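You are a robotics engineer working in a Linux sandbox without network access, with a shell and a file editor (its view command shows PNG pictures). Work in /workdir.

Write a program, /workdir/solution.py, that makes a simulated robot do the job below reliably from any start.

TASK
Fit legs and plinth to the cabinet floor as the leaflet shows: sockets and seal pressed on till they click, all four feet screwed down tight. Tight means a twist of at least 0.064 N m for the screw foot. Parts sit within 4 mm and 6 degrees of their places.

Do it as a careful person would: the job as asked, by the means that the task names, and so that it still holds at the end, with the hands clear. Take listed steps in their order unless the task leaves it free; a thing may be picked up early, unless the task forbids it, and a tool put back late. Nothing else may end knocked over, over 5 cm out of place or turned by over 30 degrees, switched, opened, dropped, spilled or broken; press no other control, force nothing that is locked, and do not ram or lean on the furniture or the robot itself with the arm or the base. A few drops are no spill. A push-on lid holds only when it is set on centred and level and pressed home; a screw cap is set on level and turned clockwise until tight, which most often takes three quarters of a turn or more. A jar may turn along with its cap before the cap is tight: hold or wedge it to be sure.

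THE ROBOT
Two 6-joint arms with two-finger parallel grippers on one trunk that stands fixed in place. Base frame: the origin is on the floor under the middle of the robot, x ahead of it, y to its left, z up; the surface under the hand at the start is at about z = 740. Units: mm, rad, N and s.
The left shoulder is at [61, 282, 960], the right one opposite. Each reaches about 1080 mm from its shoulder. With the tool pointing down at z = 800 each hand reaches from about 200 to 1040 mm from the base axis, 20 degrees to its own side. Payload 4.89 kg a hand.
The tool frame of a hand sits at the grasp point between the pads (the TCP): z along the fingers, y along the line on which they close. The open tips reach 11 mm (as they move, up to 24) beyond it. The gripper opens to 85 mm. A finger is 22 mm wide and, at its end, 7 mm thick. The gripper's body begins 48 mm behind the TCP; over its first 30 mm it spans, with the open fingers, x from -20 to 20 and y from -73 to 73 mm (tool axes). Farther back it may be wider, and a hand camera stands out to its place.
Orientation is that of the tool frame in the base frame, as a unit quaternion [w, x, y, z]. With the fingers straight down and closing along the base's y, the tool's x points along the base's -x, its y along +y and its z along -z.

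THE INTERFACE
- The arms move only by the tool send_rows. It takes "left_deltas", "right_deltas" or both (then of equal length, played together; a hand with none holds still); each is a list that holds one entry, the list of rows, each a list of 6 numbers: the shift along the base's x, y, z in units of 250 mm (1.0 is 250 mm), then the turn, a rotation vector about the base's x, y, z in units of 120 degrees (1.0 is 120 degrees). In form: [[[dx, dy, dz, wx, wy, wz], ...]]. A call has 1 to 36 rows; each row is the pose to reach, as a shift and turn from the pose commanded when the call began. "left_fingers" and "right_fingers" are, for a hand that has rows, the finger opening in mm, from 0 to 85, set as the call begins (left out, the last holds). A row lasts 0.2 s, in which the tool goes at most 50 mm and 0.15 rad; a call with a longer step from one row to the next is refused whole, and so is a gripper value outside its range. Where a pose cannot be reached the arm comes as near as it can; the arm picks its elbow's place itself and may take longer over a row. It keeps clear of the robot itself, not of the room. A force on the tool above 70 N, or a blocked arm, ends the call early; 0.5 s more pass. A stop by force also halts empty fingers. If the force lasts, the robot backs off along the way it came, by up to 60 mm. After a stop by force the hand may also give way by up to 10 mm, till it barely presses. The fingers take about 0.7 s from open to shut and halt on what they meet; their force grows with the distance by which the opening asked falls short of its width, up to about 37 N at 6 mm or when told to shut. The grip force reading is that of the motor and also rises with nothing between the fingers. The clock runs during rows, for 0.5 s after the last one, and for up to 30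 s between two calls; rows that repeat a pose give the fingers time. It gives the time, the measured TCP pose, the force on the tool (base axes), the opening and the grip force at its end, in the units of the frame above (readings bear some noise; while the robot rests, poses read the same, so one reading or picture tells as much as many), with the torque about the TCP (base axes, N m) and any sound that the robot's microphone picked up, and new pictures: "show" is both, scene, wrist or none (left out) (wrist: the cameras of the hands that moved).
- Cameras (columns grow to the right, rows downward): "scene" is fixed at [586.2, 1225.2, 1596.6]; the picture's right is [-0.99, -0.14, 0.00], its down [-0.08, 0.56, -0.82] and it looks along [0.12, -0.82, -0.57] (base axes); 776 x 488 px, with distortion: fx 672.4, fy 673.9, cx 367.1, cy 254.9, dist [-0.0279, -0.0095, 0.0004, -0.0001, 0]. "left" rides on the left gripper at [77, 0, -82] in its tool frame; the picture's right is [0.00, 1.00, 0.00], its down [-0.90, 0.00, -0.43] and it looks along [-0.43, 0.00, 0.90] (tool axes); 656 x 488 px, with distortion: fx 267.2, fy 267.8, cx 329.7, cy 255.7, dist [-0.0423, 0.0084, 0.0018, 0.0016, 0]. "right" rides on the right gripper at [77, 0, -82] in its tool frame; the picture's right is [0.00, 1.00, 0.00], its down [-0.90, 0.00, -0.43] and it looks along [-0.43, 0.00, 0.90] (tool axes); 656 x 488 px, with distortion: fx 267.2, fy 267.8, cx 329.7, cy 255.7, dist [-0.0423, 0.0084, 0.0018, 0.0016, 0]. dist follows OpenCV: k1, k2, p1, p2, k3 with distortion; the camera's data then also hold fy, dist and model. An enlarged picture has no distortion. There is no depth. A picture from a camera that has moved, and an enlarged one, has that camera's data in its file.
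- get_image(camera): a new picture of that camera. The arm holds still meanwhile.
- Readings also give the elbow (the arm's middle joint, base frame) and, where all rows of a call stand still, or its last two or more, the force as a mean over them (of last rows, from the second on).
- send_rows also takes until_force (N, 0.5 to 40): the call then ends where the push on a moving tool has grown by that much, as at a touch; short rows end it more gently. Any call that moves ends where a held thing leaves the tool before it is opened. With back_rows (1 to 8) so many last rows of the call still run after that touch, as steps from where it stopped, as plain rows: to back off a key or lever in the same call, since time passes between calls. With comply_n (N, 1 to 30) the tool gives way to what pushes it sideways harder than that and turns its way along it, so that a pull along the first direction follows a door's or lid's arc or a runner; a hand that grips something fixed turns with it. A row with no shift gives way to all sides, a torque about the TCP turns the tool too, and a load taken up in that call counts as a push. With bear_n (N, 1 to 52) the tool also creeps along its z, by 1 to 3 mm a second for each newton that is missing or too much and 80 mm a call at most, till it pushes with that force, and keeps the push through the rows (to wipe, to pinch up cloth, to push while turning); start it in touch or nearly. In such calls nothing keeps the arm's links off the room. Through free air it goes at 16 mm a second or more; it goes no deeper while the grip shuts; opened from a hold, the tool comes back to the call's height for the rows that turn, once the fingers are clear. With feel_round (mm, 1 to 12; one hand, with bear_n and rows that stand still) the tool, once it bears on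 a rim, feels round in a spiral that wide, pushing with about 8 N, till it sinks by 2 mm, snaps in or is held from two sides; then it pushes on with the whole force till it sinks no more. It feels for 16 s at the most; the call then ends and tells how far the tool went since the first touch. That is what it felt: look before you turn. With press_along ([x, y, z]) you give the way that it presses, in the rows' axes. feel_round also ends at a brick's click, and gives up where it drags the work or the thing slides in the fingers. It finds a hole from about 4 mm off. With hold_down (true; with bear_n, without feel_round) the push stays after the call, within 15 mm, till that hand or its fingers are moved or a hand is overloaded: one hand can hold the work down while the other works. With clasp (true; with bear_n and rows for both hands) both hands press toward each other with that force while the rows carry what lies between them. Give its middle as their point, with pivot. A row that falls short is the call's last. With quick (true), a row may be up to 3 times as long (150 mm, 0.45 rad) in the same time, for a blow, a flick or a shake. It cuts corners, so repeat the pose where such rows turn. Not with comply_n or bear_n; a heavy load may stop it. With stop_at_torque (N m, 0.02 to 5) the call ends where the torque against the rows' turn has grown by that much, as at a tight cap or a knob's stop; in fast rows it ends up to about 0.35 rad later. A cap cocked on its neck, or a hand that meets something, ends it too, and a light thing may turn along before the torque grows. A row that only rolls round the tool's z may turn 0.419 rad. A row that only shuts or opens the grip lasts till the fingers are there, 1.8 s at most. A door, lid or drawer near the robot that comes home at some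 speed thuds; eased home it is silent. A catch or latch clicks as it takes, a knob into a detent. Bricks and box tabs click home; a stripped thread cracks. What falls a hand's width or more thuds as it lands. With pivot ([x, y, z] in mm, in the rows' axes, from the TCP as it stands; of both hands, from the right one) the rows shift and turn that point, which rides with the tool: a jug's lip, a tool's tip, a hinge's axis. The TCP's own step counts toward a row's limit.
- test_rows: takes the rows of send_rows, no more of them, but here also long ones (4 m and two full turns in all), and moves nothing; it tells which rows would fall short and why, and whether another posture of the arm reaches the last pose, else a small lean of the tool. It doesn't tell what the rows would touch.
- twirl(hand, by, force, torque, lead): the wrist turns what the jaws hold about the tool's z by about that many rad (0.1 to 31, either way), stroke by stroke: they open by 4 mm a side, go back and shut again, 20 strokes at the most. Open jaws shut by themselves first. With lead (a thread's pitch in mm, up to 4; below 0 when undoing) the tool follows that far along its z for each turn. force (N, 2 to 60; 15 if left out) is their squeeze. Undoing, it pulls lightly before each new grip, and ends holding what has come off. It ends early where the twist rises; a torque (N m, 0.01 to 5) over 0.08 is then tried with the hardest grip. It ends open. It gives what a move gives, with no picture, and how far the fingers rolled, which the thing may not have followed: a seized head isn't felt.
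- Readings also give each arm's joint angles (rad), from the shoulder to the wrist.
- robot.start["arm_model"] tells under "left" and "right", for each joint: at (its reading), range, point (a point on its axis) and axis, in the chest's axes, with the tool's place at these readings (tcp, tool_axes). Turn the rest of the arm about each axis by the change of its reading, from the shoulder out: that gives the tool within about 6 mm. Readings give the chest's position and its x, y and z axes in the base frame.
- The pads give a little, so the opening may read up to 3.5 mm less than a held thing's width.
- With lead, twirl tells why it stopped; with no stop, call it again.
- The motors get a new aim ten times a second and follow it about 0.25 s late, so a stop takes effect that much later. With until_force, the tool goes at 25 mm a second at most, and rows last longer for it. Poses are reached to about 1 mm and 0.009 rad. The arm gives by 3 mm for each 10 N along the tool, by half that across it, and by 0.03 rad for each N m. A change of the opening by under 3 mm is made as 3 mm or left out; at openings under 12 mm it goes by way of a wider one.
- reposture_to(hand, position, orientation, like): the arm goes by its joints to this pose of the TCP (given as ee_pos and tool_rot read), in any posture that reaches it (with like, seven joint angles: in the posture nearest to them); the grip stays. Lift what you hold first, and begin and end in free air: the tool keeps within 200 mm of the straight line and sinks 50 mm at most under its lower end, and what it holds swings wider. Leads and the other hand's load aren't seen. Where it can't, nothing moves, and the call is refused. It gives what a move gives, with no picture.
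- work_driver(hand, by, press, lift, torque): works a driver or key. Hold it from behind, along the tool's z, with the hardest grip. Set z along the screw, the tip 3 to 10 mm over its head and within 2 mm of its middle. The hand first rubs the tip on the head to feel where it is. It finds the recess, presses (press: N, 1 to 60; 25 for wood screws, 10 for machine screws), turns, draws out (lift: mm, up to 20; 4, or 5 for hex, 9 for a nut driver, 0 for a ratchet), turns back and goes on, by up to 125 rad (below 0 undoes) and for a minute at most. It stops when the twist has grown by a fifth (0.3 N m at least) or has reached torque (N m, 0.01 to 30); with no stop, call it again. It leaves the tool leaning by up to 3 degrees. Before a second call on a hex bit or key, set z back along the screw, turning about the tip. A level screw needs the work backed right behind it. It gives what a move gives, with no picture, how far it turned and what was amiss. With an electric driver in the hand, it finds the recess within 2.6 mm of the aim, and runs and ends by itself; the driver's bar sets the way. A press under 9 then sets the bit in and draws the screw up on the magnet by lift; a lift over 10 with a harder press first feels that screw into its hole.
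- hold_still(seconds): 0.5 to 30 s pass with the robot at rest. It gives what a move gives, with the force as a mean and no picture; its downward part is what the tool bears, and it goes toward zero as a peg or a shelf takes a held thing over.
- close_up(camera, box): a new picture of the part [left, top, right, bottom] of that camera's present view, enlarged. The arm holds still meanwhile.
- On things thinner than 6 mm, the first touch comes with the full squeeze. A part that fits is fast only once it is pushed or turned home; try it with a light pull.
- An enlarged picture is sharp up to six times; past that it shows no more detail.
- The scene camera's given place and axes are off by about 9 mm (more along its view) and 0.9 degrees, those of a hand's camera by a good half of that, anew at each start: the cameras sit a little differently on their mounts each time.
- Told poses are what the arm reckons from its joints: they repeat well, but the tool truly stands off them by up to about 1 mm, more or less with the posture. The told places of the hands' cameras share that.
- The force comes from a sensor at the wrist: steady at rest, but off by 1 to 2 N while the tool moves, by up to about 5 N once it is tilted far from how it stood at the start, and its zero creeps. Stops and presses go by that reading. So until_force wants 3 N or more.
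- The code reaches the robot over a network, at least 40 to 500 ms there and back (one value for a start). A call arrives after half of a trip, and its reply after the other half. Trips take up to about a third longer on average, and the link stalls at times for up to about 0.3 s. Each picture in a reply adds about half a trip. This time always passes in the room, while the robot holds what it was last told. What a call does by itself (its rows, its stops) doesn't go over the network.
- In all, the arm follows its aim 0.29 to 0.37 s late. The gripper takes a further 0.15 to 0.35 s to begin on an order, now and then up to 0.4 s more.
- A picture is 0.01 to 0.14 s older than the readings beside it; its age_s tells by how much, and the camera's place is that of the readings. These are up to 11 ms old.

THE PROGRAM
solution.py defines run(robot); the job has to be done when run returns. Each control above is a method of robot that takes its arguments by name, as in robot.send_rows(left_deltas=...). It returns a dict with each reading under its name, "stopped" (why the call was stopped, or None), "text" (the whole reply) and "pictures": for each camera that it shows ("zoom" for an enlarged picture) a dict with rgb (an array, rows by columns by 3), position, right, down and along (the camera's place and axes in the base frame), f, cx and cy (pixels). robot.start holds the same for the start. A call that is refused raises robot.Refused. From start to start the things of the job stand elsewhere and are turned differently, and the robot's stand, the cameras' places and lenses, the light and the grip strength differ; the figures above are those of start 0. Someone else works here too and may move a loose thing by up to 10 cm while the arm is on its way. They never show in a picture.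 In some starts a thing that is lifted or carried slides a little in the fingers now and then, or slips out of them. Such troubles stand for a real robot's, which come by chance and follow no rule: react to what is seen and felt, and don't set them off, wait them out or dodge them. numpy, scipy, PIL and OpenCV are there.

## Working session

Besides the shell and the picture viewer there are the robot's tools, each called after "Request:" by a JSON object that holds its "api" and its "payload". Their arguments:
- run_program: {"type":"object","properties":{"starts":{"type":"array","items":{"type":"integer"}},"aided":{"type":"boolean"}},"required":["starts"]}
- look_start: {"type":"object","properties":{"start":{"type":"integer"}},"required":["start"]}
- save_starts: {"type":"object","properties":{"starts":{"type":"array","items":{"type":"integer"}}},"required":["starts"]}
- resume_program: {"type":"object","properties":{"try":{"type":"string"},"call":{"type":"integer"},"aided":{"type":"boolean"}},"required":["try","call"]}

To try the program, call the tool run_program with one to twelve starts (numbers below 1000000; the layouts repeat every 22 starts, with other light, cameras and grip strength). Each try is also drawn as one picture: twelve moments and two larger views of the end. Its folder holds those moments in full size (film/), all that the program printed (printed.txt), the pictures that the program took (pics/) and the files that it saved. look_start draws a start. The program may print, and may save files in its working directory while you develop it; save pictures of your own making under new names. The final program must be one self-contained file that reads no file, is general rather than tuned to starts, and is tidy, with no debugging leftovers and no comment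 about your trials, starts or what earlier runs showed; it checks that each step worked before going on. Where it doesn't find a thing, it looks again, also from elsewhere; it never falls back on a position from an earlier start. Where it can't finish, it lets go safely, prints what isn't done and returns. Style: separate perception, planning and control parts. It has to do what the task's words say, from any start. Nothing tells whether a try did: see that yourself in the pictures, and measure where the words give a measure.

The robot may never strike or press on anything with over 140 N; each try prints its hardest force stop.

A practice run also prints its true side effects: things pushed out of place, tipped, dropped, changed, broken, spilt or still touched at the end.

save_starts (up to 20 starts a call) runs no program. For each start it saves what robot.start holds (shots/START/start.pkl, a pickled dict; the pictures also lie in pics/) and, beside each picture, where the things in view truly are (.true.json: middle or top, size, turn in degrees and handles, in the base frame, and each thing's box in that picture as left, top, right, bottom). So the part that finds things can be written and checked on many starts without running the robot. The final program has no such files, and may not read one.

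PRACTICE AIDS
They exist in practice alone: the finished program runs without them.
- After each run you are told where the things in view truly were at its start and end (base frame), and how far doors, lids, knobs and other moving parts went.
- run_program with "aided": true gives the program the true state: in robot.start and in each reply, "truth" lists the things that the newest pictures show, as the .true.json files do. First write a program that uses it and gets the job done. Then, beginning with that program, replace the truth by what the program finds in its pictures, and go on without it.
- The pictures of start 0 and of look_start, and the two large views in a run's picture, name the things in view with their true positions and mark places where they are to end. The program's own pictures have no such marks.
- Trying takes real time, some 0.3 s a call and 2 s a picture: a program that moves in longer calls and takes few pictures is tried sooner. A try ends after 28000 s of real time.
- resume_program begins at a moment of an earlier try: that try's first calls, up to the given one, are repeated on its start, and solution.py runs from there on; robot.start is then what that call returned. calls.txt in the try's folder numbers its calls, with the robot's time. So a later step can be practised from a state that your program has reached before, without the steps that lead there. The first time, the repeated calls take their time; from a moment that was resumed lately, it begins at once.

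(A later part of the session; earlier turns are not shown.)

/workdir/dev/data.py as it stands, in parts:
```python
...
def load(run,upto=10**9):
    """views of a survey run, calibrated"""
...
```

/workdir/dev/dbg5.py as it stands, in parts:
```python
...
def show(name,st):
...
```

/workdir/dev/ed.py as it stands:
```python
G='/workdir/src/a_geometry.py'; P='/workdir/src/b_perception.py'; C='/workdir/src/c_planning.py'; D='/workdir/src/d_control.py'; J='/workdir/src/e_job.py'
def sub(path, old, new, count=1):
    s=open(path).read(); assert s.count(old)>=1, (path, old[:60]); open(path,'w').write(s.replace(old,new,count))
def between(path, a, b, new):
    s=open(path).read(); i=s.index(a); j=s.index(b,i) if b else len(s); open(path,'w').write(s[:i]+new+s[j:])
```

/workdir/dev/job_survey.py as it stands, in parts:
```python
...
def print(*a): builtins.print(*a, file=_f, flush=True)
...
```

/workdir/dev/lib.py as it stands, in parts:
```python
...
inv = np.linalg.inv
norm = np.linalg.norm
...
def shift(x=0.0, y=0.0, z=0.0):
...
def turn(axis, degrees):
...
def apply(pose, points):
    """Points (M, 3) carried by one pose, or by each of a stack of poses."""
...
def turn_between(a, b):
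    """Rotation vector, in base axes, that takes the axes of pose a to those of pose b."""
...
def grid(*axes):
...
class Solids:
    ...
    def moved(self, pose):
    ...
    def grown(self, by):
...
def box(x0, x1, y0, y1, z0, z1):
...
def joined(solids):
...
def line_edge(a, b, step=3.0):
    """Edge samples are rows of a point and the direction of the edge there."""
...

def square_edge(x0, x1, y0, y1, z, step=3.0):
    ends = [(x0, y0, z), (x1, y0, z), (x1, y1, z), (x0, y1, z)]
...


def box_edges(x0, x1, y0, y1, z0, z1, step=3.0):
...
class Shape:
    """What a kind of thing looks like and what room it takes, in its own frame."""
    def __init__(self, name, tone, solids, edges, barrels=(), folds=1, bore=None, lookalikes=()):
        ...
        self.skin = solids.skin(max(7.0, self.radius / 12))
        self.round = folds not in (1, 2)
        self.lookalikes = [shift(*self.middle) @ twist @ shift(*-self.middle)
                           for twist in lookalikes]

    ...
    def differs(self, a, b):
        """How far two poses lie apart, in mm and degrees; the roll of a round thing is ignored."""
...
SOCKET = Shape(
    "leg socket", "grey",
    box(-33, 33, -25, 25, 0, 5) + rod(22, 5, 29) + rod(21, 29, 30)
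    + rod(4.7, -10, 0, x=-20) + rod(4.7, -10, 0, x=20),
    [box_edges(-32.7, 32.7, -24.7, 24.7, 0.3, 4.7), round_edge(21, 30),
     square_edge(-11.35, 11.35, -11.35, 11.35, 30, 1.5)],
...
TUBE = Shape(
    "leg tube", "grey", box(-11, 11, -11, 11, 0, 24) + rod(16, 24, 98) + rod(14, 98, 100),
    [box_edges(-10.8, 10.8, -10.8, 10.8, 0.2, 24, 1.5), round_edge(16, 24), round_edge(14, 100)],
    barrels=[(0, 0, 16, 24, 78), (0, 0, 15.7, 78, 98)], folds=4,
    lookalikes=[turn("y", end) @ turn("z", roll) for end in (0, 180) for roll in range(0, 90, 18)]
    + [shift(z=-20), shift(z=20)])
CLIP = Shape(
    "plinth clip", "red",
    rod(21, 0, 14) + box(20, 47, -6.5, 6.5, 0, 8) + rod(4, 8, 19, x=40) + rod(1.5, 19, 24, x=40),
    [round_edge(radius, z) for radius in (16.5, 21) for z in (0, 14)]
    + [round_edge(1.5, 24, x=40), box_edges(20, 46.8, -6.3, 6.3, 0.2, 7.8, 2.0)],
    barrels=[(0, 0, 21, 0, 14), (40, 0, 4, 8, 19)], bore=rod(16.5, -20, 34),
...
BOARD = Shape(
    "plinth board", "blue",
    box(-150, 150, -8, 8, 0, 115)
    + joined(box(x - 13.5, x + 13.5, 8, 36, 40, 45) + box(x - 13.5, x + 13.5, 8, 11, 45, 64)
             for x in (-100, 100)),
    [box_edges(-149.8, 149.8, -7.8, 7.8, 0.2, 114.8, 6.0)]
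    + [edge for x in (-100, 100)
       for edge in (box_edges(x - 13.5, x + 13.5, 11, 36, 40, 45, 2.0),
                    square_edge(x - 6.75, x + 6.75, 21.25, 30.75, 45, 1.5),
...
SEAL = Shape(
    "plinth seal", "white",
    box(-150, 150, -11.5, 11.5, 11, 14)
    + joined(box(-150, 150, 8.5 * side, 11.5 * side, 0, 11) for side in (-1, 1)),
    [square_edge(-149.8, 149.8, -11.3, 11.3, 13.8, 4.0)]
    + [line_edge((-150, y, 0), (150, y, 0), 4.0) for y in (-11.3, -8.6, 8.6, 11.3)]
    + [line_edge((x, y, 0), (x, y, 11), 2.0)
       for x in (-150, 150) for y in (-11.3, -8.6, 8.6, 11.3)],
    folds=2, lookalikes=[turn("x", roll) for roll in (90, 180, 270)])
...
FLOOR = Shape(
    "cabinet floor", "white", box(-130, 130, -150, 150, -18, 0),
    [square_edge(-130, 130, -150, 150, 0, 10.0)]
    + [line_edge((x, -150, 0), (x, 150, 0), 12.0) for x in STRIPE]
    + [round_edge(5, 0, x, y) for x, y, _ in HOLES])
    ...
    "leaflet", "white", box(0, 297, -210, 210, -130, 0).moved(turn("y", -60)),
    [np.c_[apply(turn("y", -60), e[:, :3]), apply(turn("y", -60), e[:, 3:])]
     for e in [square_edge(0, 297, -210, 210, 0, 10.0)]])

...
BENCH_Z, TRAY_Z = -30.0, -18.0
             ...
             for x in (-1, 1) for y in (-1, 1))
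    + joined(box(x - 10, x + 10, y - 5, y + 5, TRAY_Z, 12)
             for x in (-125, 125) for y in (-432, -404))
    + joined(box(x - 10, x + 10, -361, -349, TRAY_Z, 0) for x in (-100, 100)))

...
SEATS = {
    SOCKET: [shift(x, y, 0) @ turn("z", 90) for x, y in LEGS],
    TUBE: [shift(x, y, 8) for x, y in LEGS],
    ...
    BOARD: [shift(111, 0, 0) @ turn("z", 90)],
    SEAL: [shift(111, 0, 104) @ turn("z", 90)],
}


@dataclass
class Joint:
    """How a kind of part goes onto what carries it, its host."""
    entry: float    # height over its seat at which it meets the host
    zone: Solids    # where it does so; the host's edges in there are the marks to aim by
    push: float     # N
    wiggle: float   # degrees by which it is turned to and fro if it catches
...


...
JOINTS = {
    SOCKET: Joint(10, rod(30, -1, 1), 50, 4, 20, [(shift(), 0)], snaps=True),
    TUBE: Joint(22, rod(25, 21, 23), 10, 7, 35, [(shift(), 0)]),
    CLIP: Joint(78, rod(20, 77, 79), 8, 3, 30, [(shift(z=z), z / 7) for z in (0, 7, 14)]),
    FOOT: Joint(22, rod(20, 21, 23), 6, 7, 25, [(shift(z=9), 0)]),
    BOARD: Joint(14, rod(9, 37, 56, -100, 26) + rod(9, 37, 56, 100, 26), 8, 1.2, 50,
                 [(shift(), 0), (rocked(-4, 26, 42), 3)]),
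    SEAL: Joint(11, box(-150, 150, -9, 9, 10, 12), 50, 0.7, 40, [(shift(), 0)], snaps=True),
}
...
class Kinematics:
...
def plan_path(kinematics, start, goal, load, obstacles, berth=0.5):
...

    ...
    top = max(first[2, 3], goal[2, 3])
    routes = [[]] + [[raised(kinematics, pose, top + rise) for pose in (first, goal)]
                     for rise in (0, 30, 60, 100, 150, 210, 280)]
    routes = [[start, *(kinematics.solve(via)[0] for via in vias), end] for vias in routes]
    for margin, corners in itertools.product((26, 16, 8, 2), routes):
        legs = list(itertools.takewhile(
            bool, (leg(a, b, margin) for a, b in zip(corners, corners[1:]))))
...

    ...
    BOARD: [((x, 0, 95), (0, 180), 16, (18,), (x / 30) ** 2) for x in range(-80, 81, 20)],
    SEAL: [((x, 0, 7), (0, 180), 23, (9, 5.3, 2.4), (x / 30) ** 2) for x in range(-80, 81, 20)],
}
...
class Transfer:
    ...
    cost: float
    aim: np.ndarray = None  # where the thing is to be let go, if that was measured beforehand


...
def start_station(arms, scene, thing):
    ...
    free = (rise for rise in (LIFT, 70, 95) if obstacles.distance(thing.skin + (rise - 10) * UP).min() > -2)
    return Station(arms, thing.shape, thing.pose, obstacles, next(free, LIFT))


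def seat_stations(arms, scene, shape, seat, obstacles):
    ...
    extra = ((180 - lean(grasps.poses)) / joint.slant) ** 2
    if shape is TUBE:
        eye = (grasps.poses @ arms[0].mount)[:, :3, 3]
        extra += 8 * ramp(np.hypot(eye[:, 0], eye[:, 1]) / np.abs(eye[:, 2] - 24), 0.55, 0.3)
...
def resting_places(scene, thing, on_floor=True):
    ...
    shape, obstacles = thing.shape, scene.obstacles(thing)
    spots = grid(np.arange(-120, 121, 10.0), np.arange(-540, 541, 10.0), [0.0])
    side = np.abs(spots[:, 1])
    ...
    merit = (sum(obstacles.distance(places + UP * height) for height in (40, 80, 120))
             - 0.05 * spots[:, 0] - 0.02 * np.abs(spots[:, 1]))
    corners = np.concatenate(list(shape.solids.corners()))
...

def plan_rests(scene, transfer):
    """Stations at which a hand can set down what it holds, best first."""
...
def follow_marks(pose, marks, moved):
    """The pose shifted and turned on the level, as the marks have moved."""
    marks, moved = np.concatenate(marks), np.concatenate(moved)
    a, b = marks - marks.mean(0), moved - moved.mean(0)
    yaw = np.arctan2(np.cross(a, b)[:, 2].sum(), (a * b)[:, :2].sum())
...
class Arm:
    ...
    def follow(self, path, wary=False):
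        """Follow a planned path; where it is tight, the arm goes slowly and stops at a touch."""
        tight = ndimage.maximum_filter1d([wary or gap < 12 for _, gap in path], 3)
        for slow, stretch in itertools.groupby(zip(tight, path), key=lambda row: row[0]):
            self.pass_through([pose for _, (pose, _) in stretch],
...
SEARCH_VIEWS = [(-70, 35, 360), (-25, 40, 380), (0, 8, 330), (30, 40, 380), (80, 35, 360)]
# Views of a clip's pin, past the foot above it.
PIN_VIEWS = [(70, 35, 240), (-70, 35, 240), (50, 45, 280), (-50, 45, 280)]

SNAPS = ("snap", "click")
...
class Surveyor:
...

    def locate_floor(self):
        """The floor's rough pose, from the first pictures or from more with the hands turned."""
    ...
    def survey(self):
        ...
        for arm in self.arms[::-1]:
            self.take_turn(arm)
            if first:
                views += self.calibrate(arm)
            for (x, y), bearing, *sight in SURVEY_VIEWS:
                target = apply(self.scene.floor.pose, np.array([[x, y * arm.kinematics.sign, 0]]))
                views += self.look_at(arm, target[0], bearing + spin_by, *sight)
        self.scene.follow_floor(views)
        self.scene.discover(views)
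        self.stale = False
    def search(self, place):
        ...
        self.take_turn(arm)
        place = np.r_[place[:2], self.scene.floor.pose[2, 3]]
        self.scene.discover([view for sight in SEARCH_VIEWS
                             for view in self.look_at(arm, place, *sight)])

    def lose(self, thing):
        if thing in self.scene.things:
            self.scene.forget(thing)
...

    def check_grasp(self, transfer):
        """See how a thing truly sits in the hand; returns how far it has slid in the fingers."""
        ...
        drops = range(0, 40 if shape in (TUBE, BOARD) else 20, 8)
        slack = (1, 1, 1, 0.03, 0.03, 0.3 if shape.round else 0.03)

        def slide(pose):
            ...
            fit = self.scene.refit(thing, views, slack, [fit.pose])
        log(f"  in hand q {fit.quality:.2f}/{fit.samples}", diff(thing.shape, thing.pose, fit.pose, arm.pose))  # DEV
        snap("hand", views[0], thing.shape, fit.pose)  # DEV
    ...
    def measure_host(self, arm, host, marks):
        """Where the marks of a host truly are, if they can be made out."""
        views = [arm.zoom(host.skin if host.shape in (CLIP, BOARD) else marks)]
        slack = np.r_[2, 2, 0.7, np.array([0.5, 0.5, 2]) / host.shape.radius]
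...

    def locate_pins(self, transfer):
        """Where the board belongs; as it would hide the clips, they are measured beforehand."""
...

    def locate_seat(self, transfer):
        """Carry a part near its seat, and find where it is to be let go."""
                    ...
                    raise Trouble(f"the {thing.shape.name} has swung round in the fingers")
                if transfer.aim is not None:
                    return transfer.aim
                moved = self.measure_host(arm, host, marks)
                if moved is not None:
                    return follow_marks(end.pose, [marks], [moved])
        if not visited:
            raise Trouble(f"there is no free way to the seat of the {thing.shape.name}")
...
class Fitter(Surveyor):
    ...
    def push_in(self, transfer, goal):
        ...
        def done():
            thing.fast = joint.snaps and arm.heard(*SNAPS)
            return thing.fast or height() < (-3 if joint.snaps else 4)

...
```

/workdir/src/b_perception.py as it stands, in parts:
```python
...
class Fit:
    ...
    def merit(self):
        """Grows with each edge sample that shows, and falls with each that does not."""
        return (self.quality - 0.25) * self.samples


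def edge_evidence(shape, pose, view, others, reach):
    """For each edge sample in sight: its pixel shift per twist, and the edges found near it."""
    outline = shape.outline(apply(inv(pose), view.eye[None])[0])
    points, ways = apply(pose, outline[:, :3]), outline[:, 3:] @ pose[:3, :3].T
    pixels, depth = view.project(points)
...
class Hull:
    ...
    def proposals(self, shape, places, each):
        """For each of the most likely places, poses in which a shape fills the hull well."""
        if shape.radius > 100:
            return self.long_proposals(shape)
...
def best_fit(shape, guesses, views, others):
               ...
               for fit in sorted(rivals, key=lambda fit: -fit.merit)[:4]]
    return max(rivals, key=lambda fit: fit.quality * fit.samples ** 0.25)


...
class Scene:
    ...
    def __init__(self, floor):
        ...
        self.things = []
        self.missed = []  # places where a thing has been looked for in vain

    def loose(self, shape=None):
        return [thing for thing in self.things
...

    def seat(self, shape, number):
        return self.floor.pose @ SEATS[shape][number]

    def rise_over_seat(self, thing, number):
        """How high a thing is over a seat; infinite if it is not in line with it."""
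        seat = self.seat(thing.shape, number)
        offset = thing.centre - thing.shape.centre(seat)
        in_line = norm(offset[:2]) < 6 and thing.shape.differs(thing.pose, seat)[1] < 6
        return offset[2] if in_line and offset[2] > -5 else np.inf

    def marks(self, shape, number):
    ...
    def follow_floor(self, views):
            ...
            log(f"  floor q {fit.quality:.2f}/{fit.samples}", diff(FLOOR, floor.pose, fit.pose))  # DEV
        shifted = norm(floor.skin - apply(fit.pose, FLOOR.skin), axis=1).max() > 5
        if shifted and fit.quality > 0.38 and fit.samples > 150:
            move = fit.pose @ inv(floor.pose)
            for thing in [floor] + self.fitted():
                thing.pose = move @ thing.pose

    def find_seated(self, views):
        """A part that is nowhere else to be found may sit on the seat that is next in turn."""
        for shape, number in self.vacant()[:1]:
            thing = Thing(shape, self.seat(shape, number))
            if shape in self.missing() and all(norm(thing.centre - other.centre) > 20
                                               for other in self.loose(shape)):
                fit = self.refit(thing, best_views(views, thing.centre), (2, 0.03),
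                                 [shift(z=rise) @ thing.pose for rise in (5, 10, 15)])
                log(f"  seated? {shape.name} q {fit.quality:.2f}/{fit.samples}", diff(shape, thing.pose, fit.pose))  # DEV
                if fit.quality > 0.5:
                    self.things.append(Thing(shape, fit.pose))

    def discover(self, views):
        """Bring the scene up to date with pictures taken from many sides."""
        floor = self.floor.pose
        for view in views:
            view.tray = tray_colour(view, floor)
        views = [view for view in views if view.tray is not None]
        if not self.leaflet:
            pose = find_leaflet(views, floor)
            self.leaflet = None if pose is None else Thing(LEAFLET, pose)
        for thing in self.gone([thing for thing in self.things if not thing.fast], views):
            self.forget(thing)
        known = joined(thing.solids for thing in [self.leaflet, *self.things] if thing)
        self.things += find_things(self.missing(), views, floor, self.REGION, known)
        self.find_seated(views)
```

```bash
cd /workdir; cat dev/mock.py; cat dev/test_plan.py; cat /tmp/t13.py
```

```text
"""kinematic dry run of the job on cached scenes: no pictures, no physics"""
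from test_plan import *
import traceback
class Mock:
    Refused=Refused
    def __init__(s,run):
        s.start=Replay(run).start; s.r={k:v for k,v in s.start.items() if k!='pictures'}; s.r['clock']=0.; s.kin={k:Kinematics(s.start,k) for k in('left','right')}; s.turned=0; s.F=None
        s.pose={k:Arm(s,k).pose for k in s.kin}
    def reply(s,text='',stopped=None,**k): return dict(s.r,text=text,stopped=stopped,**k)
    def send_rows(s,**kw):
        side='left' if 'left_deltas' in kw else 'right'; rows=np.array(kw[side+'_deltas'][0]); p0=s.pose[side]; last=p0; text=''
        assert len(rows)<=36
        for r in rows:
            p=spin(r[3:]*np.radians(120))@p0; p[:3,3]=p0[:3,3]+r[:3]*250
            if norm(p[:3,3]-last[:3,3])>50 or norm(turn_between(last,p))>0.15: raise Refused('step')
            j,room=s.kin[side].solve(p)
            if room<-1.5: text='out of reach %.0f'%room
            last=p
        s.pose[side]=p; s.r[side+'_ee_pos']=p[:3,3].tolist(); s.r[side+'_tool_rot']=np.roll(Rotation.from_matrix(p[:3,:3]).as_quat(),1).tolist()
        s.r[side+'_joint angles']=np.insert(j,2,0).tolist(); s.r['clock']+=0.2*len(rows)*(1+('until_force' in kw))+0.8
        f=kw.get(side+'_fingers')
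        if f is not None: s.r[side+'_finger_gap']=max(f,s.width) if f==0 else f
        if kw.get('bear_n',0)>30: text+='heard: snap'
        return s.reply(text)
    def twirl(s,**kw):
        s.turned+=1; return s.reply(stopped='twist' if s.turned%4==0 else None,**{'fingers rolled':0.1 if s.turned%4==0 else 6.3})
Arm.look=lambda s:1
class Dry(Fitter):
    def survey(s): pass
    def search(s,p): pass
    def lose(s,t): pass
    def watch(s,arm): pass
    def inspect(s,*a): pass
    def check_grasp(s,tr): return 0
    def measure_host(s,arm,host,marks):
        v=arm.sight(arm.pose); tr=s.carried
        hid=(finger_solids(round(arm.gap))+PALM).moved(arm.pose)+(tr.thing.shape.solids.moved(arm.pose@inv(tr.grasp)) if tr else Solids())+s.scene.obstacles(tr and tr.thing).grown(-1)
        seen=(v.frames(*v.project(marks),4)&~hid.hide(marks,v.eye)).mean(); s.out.append('v%.0f'%(seen*100)) if seen<0.95 else 0
        return marks
    def pick(s,tr):
        s.robot.width=tr.width; shape=tr.thing.shape
        s.out.append(f"{shape.name[-4]}{tr.arm.side[0]}{180-lean(tr.grasp):.0f}"+(f"x{tr.grasp[0,3]:.0f}" if shape.radius>100 else '')+f":{tr.cost:.0f}"+('' if tr.end.seat is not None else f'>{lean(tr.end.pose):.0f}'))
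        super().pick(tr)
    def let_go(s,tr,rests=()):
        super().let_go(tr,rests)
        if tr.end.seat is None: tr.thing.pose=tr.end.pose
    def come_from_above(s,*a):
        arm,tool=super().come_from_above(*a); s.out.append(f'^{arm.side[0]}{180-lean(tool):.0f}'); return arm,tool
    def work(s):
        for shape,seat in s.scene.vacant(): s.fill(shape,seat)
    def fill(s,shape,seat):
        for _ in range(5):
            try:
                s.advance(shape,seat)
                if (shape,seat) not in s.scene.vacant(): return
            except Trouble as e:
                s.out.append(f'<<{shape.name} {seat}: {e}>>'); 
                if VERB: traceback.print_exc()
                break
        s.carried=None
        for a in s.arms: a.open(85)
        if s.scene.loose(shape): t=s.scene.loose(shape)[0]; t.pose=s.scene.seat(shape,seat); t.seat=seat
VERB='-v' in sys.argv
if __name__=='__main__':
  for run in [a for a in sys.argv[1:] if a!='-v']:
    M=Mock(run); F=Dry(M); F.scene=scene_of(run); F.out=[]; t0=time.time(); lib.LOG[0]=VERB
    F.work()
    seal=F.scene.things[[t.shape for t in F.scene.things].index(SEAL)]; M.width=0
    try: F.press_home(seal,0)
    except Trouble as e: F.out.append(f'<<{e}>>')
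    F.withdraw()
    print(run[-7:],F.scene.floor.pose[:2,3].round(),'cpu %.0fs sim %.0fs'%(time.time()-t0,M.r['clock']),F.scene.missing(),' '.join(F.out),flush=True)
import sys; sys.path.insert(0,'/workdir/dev')
from data import *
lib.LOG[0]=False
def scene_of(run):
    f=run+'/scene.pkl'; names={s.name:s for s in SEATS}
    if not os.path.exists(f):
        views,floor,truth,R=load(run); sc=Scene(floor); sc.discover([v for v in views if not v.zoomed])
        pickle.dump((floor,sc.leaflet.pose,[(t.shape.name,t.pose) for t in sc.things]),open(f,'wb'))
    floor,L,ts=pickle.load(open(f,'rb')); sc=Scene(floor); sc.leaflet=Thing(LEAFLET,L); sc.things=[Thing(names[n],p) for n,p in ts]
    return sc
if __name__=='__main__':
  for run in sys.argv[1:]:
    sc=scene_of(run); R=Replay(run); arms=[Arm(R,s) for s in('left','right')]; out=[]; t0=time.time()
    for shape,seats in SEATS.items():
        out.append('|')
        for k in range(len(seats)):
            for n in range(4):
                if not sc.loose(shape): out.append('NONE'); break
                tr=plan_transfer(arms,sc,sc.loose(shape),k)
                if tr is None: out.append('FAIL'); t=sc.loose(shape)[0]; t.pose=sc.seat(shape,k); t.seat=k; break
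                out.append(f"{tr.arm.side[0]}{180-lean(tr.grasp):.0f}"+(f"x{tr.grasp[0,3]:.0f}" if shape.radius>100 else '')+f":{tr.cost:.0f}"+('' if tr.end.seat is not None else f'>{lean(tr.end.pose):.0f}'))
                tr.thing.pose=tr.end.pose; tr.thing.seat=tr.end.seat
                if tr.end.seat is not None: tr.thing.pose=sc.seat(shape,k); break
    print(run[-7:],sc.floor.pose[:2,3].round(),'%.0fs'%(time.time()-t0),sc.missing(),' '.join(out),flush=True)
import sys; sys.argv=sys.argv[:1]; sys.path.insert(0,'/workdir/dev')
from test_refind import *
first,views,floor,R=later('runs/018_start56',684,860)
ims=[]
fix=FIXTURES+box(-110,110,-361,-349,TRAY_Z,0)
for v in best_views(views,apply(floor,np.array([[0,-355,0.]]))[0],30)[3::5][:4]:
    im=bgr(v,2)
    for fr,h,_ in fix:
        e=box_edges(-h[0],h[0],-h[1],h[1],-h[2],h[2],3)[:,:3]; uv,d=v.project(apply(floor@fr,e))
        for u in uv[d>20]: cv2.circle(im,tuple(np.rint((u*2+.5)*16).clip(-1e6,1e6).astype(int)),10,(0,255,0),-1,cv2.LINE_AA,4)
    ims.append(cv2.resize(im,None,fx=.7,fy=.7,interpolation=cv2.INTER_AREA))
cv2.imwrite('/tmp/o.png',np.vstack([np.hstack(ims[:2]),np.hstack(ims[2:4])]))
```

```bash
cd /workdir; rm -rf src_v4; cp -r src src_v4; cd dev; cat > /tmp/e1.py <<'E'
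import sys; sys.path.insert(0,'/workdir/dev')
from ed import *
# fixtures
sub(G,'''    + joined(box(x - 10, x + 10, y - 5, y + 5, TRAY_Z, 12)
             for x in (-125, 125) for y in (-432, -404))
    + joined(box(x - 10, x + 10, -361, -349, TRAY_Z, 0) for x in (-100, 100)))''',
'''    + joined(box(x * 115, x * 139, y - 5, y + 5, TRAY_Z, 12) for x in (-1, 1) for y in (-432, -404))
    + box(-110, 110, -361, -349, TRAY_Z, 0))''')
sub(G,'''def square_edge(x0''','''def moved_edges(pose, edges):
    return np.c_[apply(pose, edges[:, :3]), edges[:, 3:] @ pose[:3, :3].T]


def square_edge(x0''')
sub(G,'''    [np.c_[apply(turn("y", -60), e[:, :3]), apply(turn("y", -60), e[:, 3:])]
     for e in [square_edge(0, 297, -210, 210, 0, 10.0)]])''','''    [moved_edges(turn("y", -60), square_edge(0, 297, -210, 210, 0, 10.0))])''')
sub(G,'''    SEAL: [shift(111, 0, 104) @ turn("z", 90)],
}
''','''    SEAL: [shift(111, 0, 104) @ turn("z", 90)],
}
BASE = Shape("floor with its sockets", "white",
             FLOOR.solids + joined(SOCKET.solids.moved(seat) for seat in SEATS[SOCKET]),
             [FLOOR.edges] + [moved_edges(seat, SOCKET.edges) for seat in SEATS[SOCKET]])
''')
sub(G,'''    [box_edges(-149.8, 149.8, -7.8, 7.8, 0.2, 114.8, 6.0)]
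''','''    [box_edges(-149.8, 149.8, -7.8, 7.8, 0.2, 114.8, 6.0)]
    + [line_edge((x, -7.8, 114.8), (x, 7.8, 114.8), 1.5) for x in (-149.8, 149.8)]
''')
sub(G,'''    + [line_edge((x, y, 0), (x, y, 11), 2.0)
''','''    + [line_edge((x, -11.3, 13.8), (x, 11.3, 13.8), 1.5) for x in (-149.8, 149.8)]
    + [line_edge((x, y, 0), (x, y, 11), 2.0)
''')
sub(G,'''        self.round = folds not in (1, 2)
''','''        self.round, self.long = folds not in (1, 2), self.radius > 100
''')
sub(P,"if shape.radius > 100:","if shape.long:")
E
python3 /tmp/e1.py; cd ..; python3 dev/build.py; python3 dev/test_refind.py 018_start56:684:695:15; python3 - <<'E'
import pickle
L=pickle.load(open('/workdir/runs/018_start56/log.pkl','rb'))
for n in range(660,720):
    nm,k,r=L[n]
    print(n,nm,[(t['centre'],t['yaw'],t['tilt']) for t in r.get('truth',[]) if 'seal' in t['name']]) if any('seal' in t['name'] for t in r.get('truth',[])) else 0
E
```

```text
2365 lines
== 018_start56:684:695:15 4
  found plinth seal [ 763.8 -260.2  758.5] lean 1 q 0.82
[794.   70.1 769.2] -0.0 [] 15 1s
truth floor []
660 send_rows [([795.0, -285.0, 766.0], 0.0, 0)]
661 close_up [([795.0, -285.0, 766.0], 0.0, 0)]
662 send_rows [([795.0, -285.0, 766.0], 0.0, 0)]
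663 send_rows [([795.0, -285.0, 766.0], 0.0, 0)]
664 send_rows [([795.0, -285.0, 766.0], 0.0, 0)]
665 send_rows [([795.0, -285.0, 766.0], 0.0, 0)]
666 send_rows [([795.0, -285.0, 766.0], 0.0, 0)]
667 send_rows [([795.0, -285.0, 766.0], 0.0, 0)]
668 send_rows [([795.0, -285.0, 766.0], 0.0, 0)]
669 send_rows [([795.0, -285.0, 766.0], 0.0, 0)]
670 close_up [([795.0, -285.0, 766.0], 0.0, 0)]
671 send_rows [([795.0, -285.0, 766.0], 0.0, 0)]
672 send_rows [([795.0, -285.0, 766.0], 0.0, 0)]
673 send_rows [([795.0, -285.0, 766.0], 0.0, 0)]
674 get_image [([795.0, -285.0, 766.0], 0.0, 0)]
675 send_rows [([795.0, -285.0, 766.0], 0.0, 0)]
676 close_up [([795.0, -285.0, 766.0], 0.0, 0)]
677 send_rows [([795.0, -285.0, 766.0], 0.0, 0)]
678 send_rows [([795.0, -285.0, 766.0], 0.0, 0)]
679 send_rows [([795.0, -285.0, 766.0], 0.0, 0)]
680 send_rows [([795.0, -285.0, 766.0], 0.0, 2)]
681 send_rows [([795.0, -285.0, 811.0], 0.0, 2)]
682 close_up [([795.0, -285.0, 811.0], 0.0, 2)]
683 send_rows [([765.0, -260.0, 759.0], 1.0, 0)]
684 send_rows [([765.0, -260.0, 759.0], 1.0, 0)]
685 send_rows [([765.0, -260.0, 759.0], 1.0, 0)]
686 send_rows [([765.0, -260.0, 759.0], 1.0, 0)]
687 send_rows [([765.0, -260.0, 759.0], 1.0, 0)]
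688 send_rows [([765.0, -260.0, 759.0], 1.0, 0)]
689 get_image [([765.0, -260.0, 759.0], 1.0, 0)]
690 send_rows [([765.0, -260.0, 759.0], 1.0, 0)]
691 get_image [([765.0, -260.0, 759.0], 1.0, 0)]
692 send_rows [([765.0, -260.0, 759.0], 1.0, 0)]
693 get_image [([765.0, -260.0, 759.0], 1.0, 0)]
694 send_rows [([765.0, -260.0, 759.0], 1.0, 0)]
695 get_image [([765.0, -260.0, 759.0], 1.0, 0)]
696 send_rows [([765.0, -260.0, 759.0], 1.0, 0)]
697 get_image [([765.0, -260.0, 759.0], 1.0, 0)]
698 send_rows [([765.0, -260.0, 759.0], 1.0, 0)]
699 send_rows [([765.0, -260.0, 759.0], 1.0, 0)]
700 send_rows [([765.0, -260.0, 759.0], 1.0, 0)]
701 send_rows [([765.0, -260.0, 759.0], 1.0, 0)]
702 get_image [([765.0, -260.0, 759.0], 1.0, 0)]
703 send_rows [([765.0, -260.0, 759.0], 1.0, 0)]
704 close_up [([765.0, -260.0, 759.0], 1.0, 0)]
705 send_rows [([765.0, -260.0, 759.0], 1.0, 0)]
706 send_rows [([765.0, -260.0, 759.0], 1.0, 0)]
707 send_rows [([765.0, -260.0, 759.0], 1.0, 0)]
708 send_rows [([765.0, -260.0, 759.0], 1.0, 0)]
709 send_rows [([765.0, -260.0, 759.0], 1.0, 0)]
710 send_rows [([765.0, -260.0, 759.0], 1.0, 0)]
711 send_rows [([765.0, -260.0, 759.0], 1.0, 0)]
712 send_rows [([765.0, -260.0, 759.0], 1.0, 0)]
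713 get_image [([765.0, -260.0, 759.0], 1.0, 0)]
714 send_rows [([765.0, -260.0, 759.0], 1.0, 0)]
715 get_image [([765.0, -260.0, 759.0], 1.0, 0)]
716 send_rows [([765.0, -260.0, 759.0], 1.0, 0)]
717 get_image [([765.0, -260.0, 759.0], 1.0, 0)]
718 send_rows [([765.0, -260.0, 759.0], 1.0, 0)]
719 get_image [([765.0, -260.0, 759.0], 1.0, 0)]
```

```bash
cd /workdir; ls runs/018_start64/*board.jpg; python3 dev/sheet.py /tmp/s.png 3 620 $(ls runs/018_start64/*board.jpg | head -3); for r in runs/01[568]_start*; do [ -f $r/dev.txt ] && awk -v r=${r#runs/} '/^(leg|plinth|screw)/{cur=$2} cur=="board" && /in hand|touch h/{printf "%s ", $0} END{print r}' $r/dev.txt; done | sed 's/  */ /g; s/in hand q//g' | grep touch | cut -c1-190
```

```text
runs/018_start64/s086_look_board.jpg
runs/018_start64/s087_hand_board.jpg
runs/018_start64/s088_hand_board.jpg
runs/018_start64/s089_look_board.jpg
runs/018_start64/s093_host_board.jpg
  0.78/100 d[0.6 1.1 0.1] r[0.1 0.2 0. ] touch h 2.3 [ 0.9 -0.1] [-0.1 -0.5 1.5] 015_start22
  0.66/100 d[ 0.4 -0.8 -0.8] r[ 0.2 0.3 -0.1] touch h 2.0 [ 0. -0.3] [0.3 0.3 2.6] 015_start23
  0.81/40 d[ 0.4 -0.5 0.3] r[-0.2 -0.1 -0.4] touch h -0.4 [ 0.3 -0.2] [-0.3 -0.5 3.2] 015_start31
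  0.82/94 d[0.3 0.8 0.2] r[-0.2 -0. 0.4] touch h -0.7 [-0.2 0.5] [-0.6 0.6 3. ] 016_start44
  0.89/22 d[ 0.8 -0.1 1.4] r[-0.4 2.2 0.1] touch h 1.8 [ 0.5 -0.5] [-0.4 0.5 1.7] 016_start45
  0.64/82 d[ 0. 0.8 -0.2] r[ 0.1 -0.2 0.2] touch h -0.4 [ 0.1 -0.3] [0.1 0.2 1.9] 016_start47
  0.87/56 d[0.1 1.5 0.4] r[-0.6 -0.2 0.3] touch h 0.3 [ 0.3 -0.1] [-0.3 -0.3 1.6] 016_start49
  0.92/6 d[-0.3 -0.1 -0.3] r[-0. -0.2 -0.4] touch h 1.3 [0.1 0.6] [-0.5 -1.2 1.5] 016_start51
  0.72/47 d[-1. -0.2 -0.3] r[ 0.2 -0.3 -0. ] touch h 1.1 [0.2 0.4] [-0.1 -0.1 1.4] 016_start53
  0.81/122 d[0.2 0.1 0.4] r[-0. -0.2 -0.1]  0.75/116 d[-0.8 0.5 -0.2] r[ 0.2 0.1 -0. ] touch h -0.3 [-0. 0.] [0.8 0.4 3.4] 018_start56
  0.80/147 d[-0.3 0.8 -0.3] r[0.5 0. 0.1]  0.74/143 d[-0.9 -0.8 -0.7] r[-0.1 -0.1 0.1] touch h 1.7 [-0.1 -0.2] [ 0.3 -0.4 1.4] 018_start57
  0.84/90 d[ 0.5 -0.8 0.1] r[-0.4 0. 0.2]  0.66/90 d[-1. 0.4 0.3] r[ 0.4 0.1 -0.2] touch h -0.3 [ 0.1 -0.3] [ 0.5 -0.3 3. ] 018_start58
  0.74/206 d[-0.8 -0. 0.2] r[ 0.5 0.3 -0.3]  0.69/202 d[-1.2 1.2 -0.6] r[-1. -0.2 0.2] touch h 2.1 [0.3 0.5] [-0.3 -0.5 1.8] 018_start59
  0.85/114 d[0.1 0.1 0.1] r[-0.1 -0.1 0.2]  0.65/113 d[0.2 0.7 0.3] r[ 0.2 -0. -0. ] touch h -1.2 [-0.4 0. ] [ 0.2 -0.1 0.8] 018_start60
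  0.83/84 d[ 0. -0.2 0.3] r[-0.1 0. -0.1]  0.69/82 d[ 0.3 0.6 -0.3] r[ 0.4 0.2 -0.2] touch h -1.3 [-0.1 0.1] [ 0.7 -0.4 1. ] 018_start62
  0.82/80 d[ 0.2 -1. -0.1] r[-0.7 -0. 0.2]  0.76/76 d[ 0.2 -0. 0.1] r[ 0.1 -0.1 -0. ] touch h 0.1 [0.1 0.6] [0.7 0.2 2.2] 018_start63
  0.87/120 d[-0.4 0.1 -0.2] r[1. 0.4 0.3]  0.80/122 d[-1.1 -0.4 0.6] r[-0.9 -2.7 -0.4] touch h 4.8 [-0.2 -0.2] [ 0.4 -0.1 2.5] 018_start64
  0.87/70 d[-0.2 -0.3 -0.1] r[-0.3 -0.3 -0. ]  0.74/70 d[-0.1 0.6 -0.2] r[ 0.1 0.6 -0. ] touch h -1.5 [ 0.4 -0. ] [-0.6 -0.3 0.4] 018_start65
  0.87/130 d[-0.3 0.7 0.1] r[-0. 0.2 -0. ]  0.85/128 d[ 0.8 -1.3 0.1] r[-0.3 0.7 0.1] touch h 0.8 [ 0.2 -0.1] [-0.1 0.3 0.3] 018_start66
  0.77/128 d[ 0.4 0.5 -0. ] r[ 0.7 -0.2 0.2]  0.75/144 d[-0.3 -0.7 7.2] r[-0.2 0.4 -0.3]  0.87/146 d[0.7 0.5 1.1] r[-0.3 -1.1 -0.1]  0.79/151 d[-0.8 -1.3 0. ] r[0.1 0. 0.1] touch h 0.8 [-0.5
```

View /tmp/s.png

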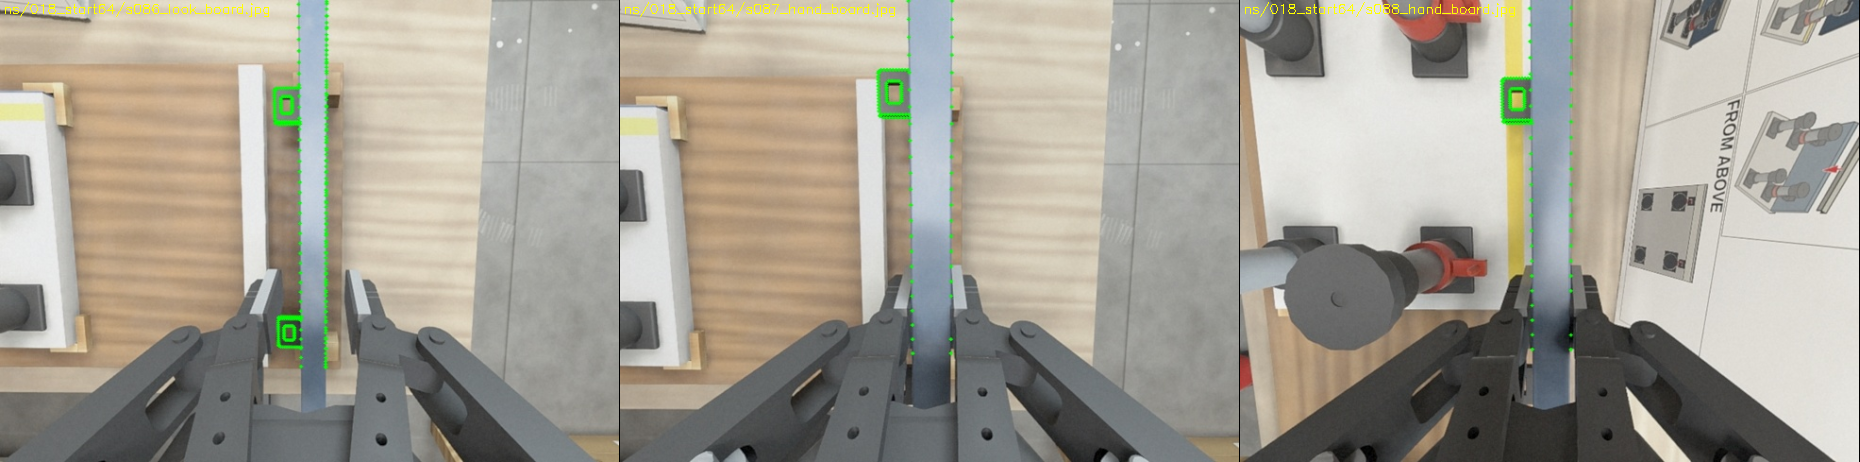

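```bash
cd /workdir/dev; cat > /tmp/e2.py <<'E'
import sys; sys.path.insert(0,'/workdir/dev')
from ed import *
# ---- geometry: how far down counts as in
sub(G,'''    entry: float    # height over its seat at which it meets the host
''','''    entry: float    # height over its seat at which it meets the host
    home: float     # height under which it is surely in
''')
sub(G,"Joint(10, rod","Joint(10, -3, rod"); sub(G,"TUBE: Joint(22, rod","TUBE: Joint(22, 4, rod"); sub(G,"Joint(78, rod","Joint(78, 4, rod")
sub(G,"FOOT: Joint(22, rod","FOOT: Joint(22, 4, rod"); sub(G,"Joint(14, rod","Joint(14, 7, rod")
sub(G,'''    SEAL: Joint(11, box(-150, 150, -9, 9, 10, 12), 50, 0.7, 40, [(shift(), 0)], snaps=True),''',
'''    SEAL: Joint(11, -3, box(-150, 150, -9, 9, 10, 12), 50, 0.7, 40, [(shift(), 0)], snaps=True),''')
sub(J,"height() < (-3 if joint.snaps else 4)","height() < joint.home")

# ---- perception
sub(P,'''        return (self.quality - 0.25) * self.samples
''','''        return (self.quality - 0.25) * self.samples

    @property
    def rank(self):
        """For comparing poses of one thing, of which some show more edges than others."""
        return self.quality * self.samples ** 0.25
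''')
sub(P,'''    return max(rivals, key=lambda fit: fit.quality * fit.samples ** 0.25)
''','''    best = max(rivals, key=lambda fit: fit.rank)
    for step in (40, 40, 20, 10) if shape.long else ():
        slid = [fit_edges(shape, best.pose @ shift(way * step), views, others, (6, 3, 1.5))
                for way in (-1, 1)]
        best = max([best] + slid, key=lambda fit: fit.rank)
    return best
''')
sub(P,'''        self.missed = []  # places where a thing has been looked for in vain
''','''        self.missed = []   # places where a thing has been looked for in vain
        self.spurned = []  # tool poses at which a hand has failed to take hold
''')
sub(P,'''    def seat(self, shape, number):
        return self.floor.pose @ SEATS[shape][number]
''','''    def seat(self, shape, number):
        """Where a part belongs; the seal's place is on the board, wherever that stands."""
        boards = [thing for thing in self.fitted() if thing.shape is BOARD and shape is SEAL]
        base = boards[0].pose @ inv(SEATS[BOARD][0]) if boards else self.floor.pose
        return base @ SEATS[shape][number]

    def offset(self, thing):
        """How far a fitted part is from its place on the floor, in mm and degrees."""
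        return thing.shape.differs(thing.pose, self.floor.pose @ SEATS[thing.shape][thing.seat])
''')
sub(P,'''        shifted = norm(floor.skin - apply(fit.pose, FLOOR.skin), axis=1).max() > 5
        if shifted and fit.quality > 0.38 and fit.samples > 150:
            move = fit.pose @ inv(floor.pose)
            for thing in [floor] + self.fitted():
                thing.pose = move @ thing.pose
''','''        shifted = norm(floor.skin - apply(fit.pose, FLOOR.skin), axis=1).max() > 5
        if shifted and fit.quality > 0.38 and fit.samples > 150:
            self.move_floor(fit.pose)

    def move_floor(self, pose):
        move = pose @ inv(self.floor.pose)
        for thing in [self.floor] + self.fitted():
            thing.pose = move @ thing.pose

    def gauge(self, views):
        """Measure the floor, the clips and the plinth in the same pictures; tell if they show.

        What the arm and its camera are off by then hardly enters their places on the floor.
        """
        base = self.refit(Thing(BASE, self.floor.pose), views, (3, 3, 2, 0.002, 0.002, 0.02))
        log(f"  base q {base.quality:.2f}/{base.samples}", diff(FLOOR, self.floor.pose, base.pose))  # DEV
        if base.quality < 0.35:
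            return False
        self.move_floor(base.pose)
        for thing in self.fitted():
            if thing.shape is SEAL:
                thing.pose = self.seat(SEAL, 0)
            elif thing.shape in (CLIP, BOARD):
                fit = self.refit(thing, views, (3, 3, 0.5, 0.01, 0.02, 0.1))
                log(f"  gauge {thing.shape.name} q {fit.quality:.2f}/{fit.samples}", diff(thing.shape, self.floor.pose @ SEATS[thing.shape][thing.seat], fit.pose))  # DEV
                if fit.quality > 0.35:
                    thing.pose = fit.pose
                elif fit.samples > 100:
                    return False
        return True
''')

# ---- planning
sub(C,'''    routes = [[]] + [[raised(kinematics, pose, top + rise) for pose in (first, goal)]
                     for rise in (0, 30, 60, 100, 150, 210, 280)]
    routes = [[start, *(kinematics.solve(via)[0] for via in vias), end] for vias in routes]
    for margin, corners in itertools.product((26, 16, 8, 2), routes):
''','''    routes = [(-1, [])] + [(rise, [raised(kinematics, pose, top + rise) for pose in (first, goal)])
                           for rise in (0, 30, 60, 100, 150, 210, 280)]
    offers = itertools.product(((26, 0), (16, 45), (8, 125), (2, 330)), routes)
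    for (margin, _), (_, vias) in sorted(offers, key=lambda offer: offer[0][1] + offer[1][0]):
        corners = [start, *(kinematics.solve(via)[0] for via in vias), end]
''')
sub(C,'''    SEAL: [((x, 0, 7), (0, 180), 23, (9, 5.3, 2.4), (x / 30) ** 2) for x in range(-80, 81, 20)],''',
'''    SEAL: [((x, 0, 7), (0, 180), 23, (9, 5.3, 2.4), (x / 50) ** 2) for x in range(-140, 141, 20)],''')
sub(C,'''    return Station(arms, thing.shape, thing.pose, obstacles, next(free, LIFT))
''','''    tools = thing.pose @ grasps_of(thing.shape).poses
    extra = sum(8 * ramp(norm(tools[:, :3, 3] - tool[:3, 3], axis=1), 40, 15)
                * ramp(np.abs(tools[:, :3, 1] @ tool[:3, 1]), 0.6, 0.9) for tool in scene.spurned)
    return Station(arms, thing.shape, thing.pose, obstacles, next(free, LIFT), extra)
''')
sub(C,'''    if shape is TUBE:
        eye =''','''    if shape is SEAL:
        extra += (grasps.poses[:, 0, 3] / 38) ** 2
    if shape is TUBE:
        eye =''')
sub(C,"spots = grid(np.arange(-120, 121, 10.0)","spots = grid(np.arange(-90, 121, 10.0)")
sub(C,"- 0.05 * spots[:, 0] - 0.02","- 0.05 * np.abs(spots[:, 0] + 50) - 0.02")
sub(C,'''def plan_rests(scene, transfer):''','''def plan_adjustment(arms, scene, thing):
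    """A transfer that shifts a fitted part to its place without lifting it."""
    obstacles, place = scene.obstacles(thing), scene.floor.pose @ SEATS[thing.shape][thing.seat]
    place = min(place @ thing.shape.twins(), key=lambda twin: norm(turn_between(twin, thing.pose)))
    goal = follow_marks(thing.pose, thing.skin, apply(place, thing.shape.skin))
    start, end = (Station(arms, thing.shape, pose, obstacles, 0) for pose in (thing.pose, goal))
    return best_transfer(thing, start, [end])


def plan_rests(scene, transfer):''')
sub(C,'''    marks, moved = np.concatenate(marks), np.concatenate(moved)
''','')

# ---- control
sub(D,'''        """Follow a planned path; where it is tight, the arm goes slowly and stops at a touch."""
        tight = ndimage.maximum_filter1d([wary or gap < 12 for _, gap in path], 3)
''','''        """Follow a planned path; with a load, or where it is tight, slowly and only to a touch."""
        wary = wary or self.width is not None
        tight = ndimage.maximum_filter1d([wary or gap < 12 for _, gap in path], 3)
''')

# ---- job
sub(J,'''# Views of a clip's pin, past the foot above it.
PIN_VIEWS = [(70, 35, 240), (-70, 35, 240), (50, 45, 280), (-50, 45, 280)]
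''','''# Views in which a long part shows with both of its ends.
LONG_VIEWS = [(-65, 35, 330), (0, 15, 330), (65, 35, 330)]
''')
sub(J,'''    def locate_floor(self):''','''    def look_round(self, arm, target, sights):
        self.take_turn(arm)
        return [view for sight in sights for view in self.look_at(arm, target, *sight)]

    def locate_floor(self):''')
sub(J,'''        self.take_turn(arm)
        place = np.r_[place[:2], self.scene.floor.pose[2, 3]]
        self.scene.discover([view for sight in SEARCH_VIEWS
                             for view in self.look_at(arm, place, *sight)])

    def lose(self, thing):
        if thing in self.scene.things:
''','''        place = np.r_[place[:2], self.scene.floor.pose[2, 3]]
        self.scene.discover(self.look_round(arm, place, SEARCH_VIEWS))

    def lose(self, thing):
        if thing in self.scene.things and not thing.fast:
''')
sub(J,'''        slack = (1, 1, 1, 0.03, 0.03, 0.3 if shape.round else 0.03)
''','''        slack = (0.6, 0.008) if shape.long else (1, 1, 1, 0.03, 0.03, 0.3 if shape.round else 0.03)
''')
sub(J,'''    def check_grasp(self, transfer):''','''    def examine(self, arm, thing):
        """Measure a long part from several sides, as its ends do not show from close by."""
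        views = self.look_round(arm, thing.centre, LONG_VIEWS)
        fit = best_fit(thing.shape, [thing.pose], views, self.scene.obstacles(thing).grown(-1))
        log(f"  examine q {fit.quality:.2f}/{fit.samples}", diff(thing.shape, thing.pose, fit.pose))  # DEV
        if fit.quality < 0.36 or np.any(np.greater(thing.shape.differs(fit.pose, thing.pose), 10)):
            self.lose(thing)
            raise Trouble(f"the {thing.shape.name} is not where it was thought to be")
        twins = fit.pose @ thing.shape.twins()
        thing.pose = min(twins, key=lambda twin: norm(turn_between(twin, thing.pose)))

    def gauge(self, arm):
        """Measure the front of the floor with what is fitted there."""
        front = apply(self.scene.floor.pose, np.array([[70, 0, 40]]))[0]
        if not self.scene.gauge(self.look_round(arm, front, LONG_VIEWS)):
            self.stale = True
            raise Trouble("the fitted parts are not where they were thought to be")

    def check_grasp(self, transfer):''')
sub(J,"arm.zoom(host.skin if host.shape in (CLIP, BOARD) else marks)","arm.zoom(host.skin if host.shape.long and host.shape is BOARD else marks)")
sub(J,"host.shape.long and host.shape is BOARD","host.shape is BOARD")
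between(J,"    def locate_pins(self, transfer):","    def locate_seat(","")
sub(J,'''                if transfer.aim is not None:
                    return transfer.aim
                moved = self.measure_host(arm, host, marks)
                if moved is not None:
                    return follow_marks(end.pose, [marks], [moved])
''','''                if thing.shape is BOARD:
                    break
                moved = self.measure_host(arm, host, marks)
                if moved is not None:
                    return follow_marks(end.pose, marks, moved)
''')
sub(C,'''    aim: np.ndarray = None  # where the thing is to be let go, if that was measured beforehand
''','')
E
python3 /tmp/e2.py; grep -n "marks" ../src/*.py | cut -c1-150
```

```text
../src/a_geometry.py:358:    zone: Solids    # where it does so; the host's edges in there are the marks to aim by
../src/b_perception.py:604:    def marks(self, shape, number):
../src/c_planning.py:326:    goal = follow_marks(thing.pose, thing.skin, apply(place, thing.shape.skin))
../src/c_planning.py:378:def plan_lookouts(arm, transfer, marks, obstacles):
../src/c_planning.py:379:    """Poses near the seat from which the camera sees the marks past what is held, best first."""
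../src/c_planning.py:384:    fixed = obstacles.near(marks.mean(0), 250).grown(-1.5)
../src/c_planning.py:390:            seen = (view.frames(*view.project(marks), 20)
../src/c_planning.py:391:                    & ~(hiders.moved(tool) + fixed).hide(marks, view.eye))
../src/c_planning.py:420:def follow_marks(pose, marks, moved):
../src/c_planning.py:421:    """The pose shifted and turned on the level, as the marks have moved."""
../src/c_planning.py:422:    a, b = marks - marks.mean(0), moved - moved.mean(0)
../src/c_planning.py:424:    return nudge(pose, np.r_[(moved - marks).mean(0)[:2], 0, 0, 0, yaw], marks.mean(0))
../src/e_job.py:215:    def measure_host(self, arm, host, marks):
../src/e_job.py:216:        """Where the marks of a host truly are, if they can be made out."""
../src/e_job.py:217:        views = [arm.zoom(host.skin if host.shape is BOARD else marks)]
../src/e_job.py:223:            return apply(fit.pose @ inv(host.pose), marks)
../src/e_job.py:232:        host, marks = self.scene.marks(thing.shape, end.seat)[0]
../src/e_job.py:234:        for tool in itertools.islice(plan_lookouts(arm, transfer, marks, obstacles), 40):
../src/e_job.py:244:                moved = self.measure_host(arm, host, marks)
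../src/e_job.py:246:                    return follow_marks(end.pose, marks, moved)
```

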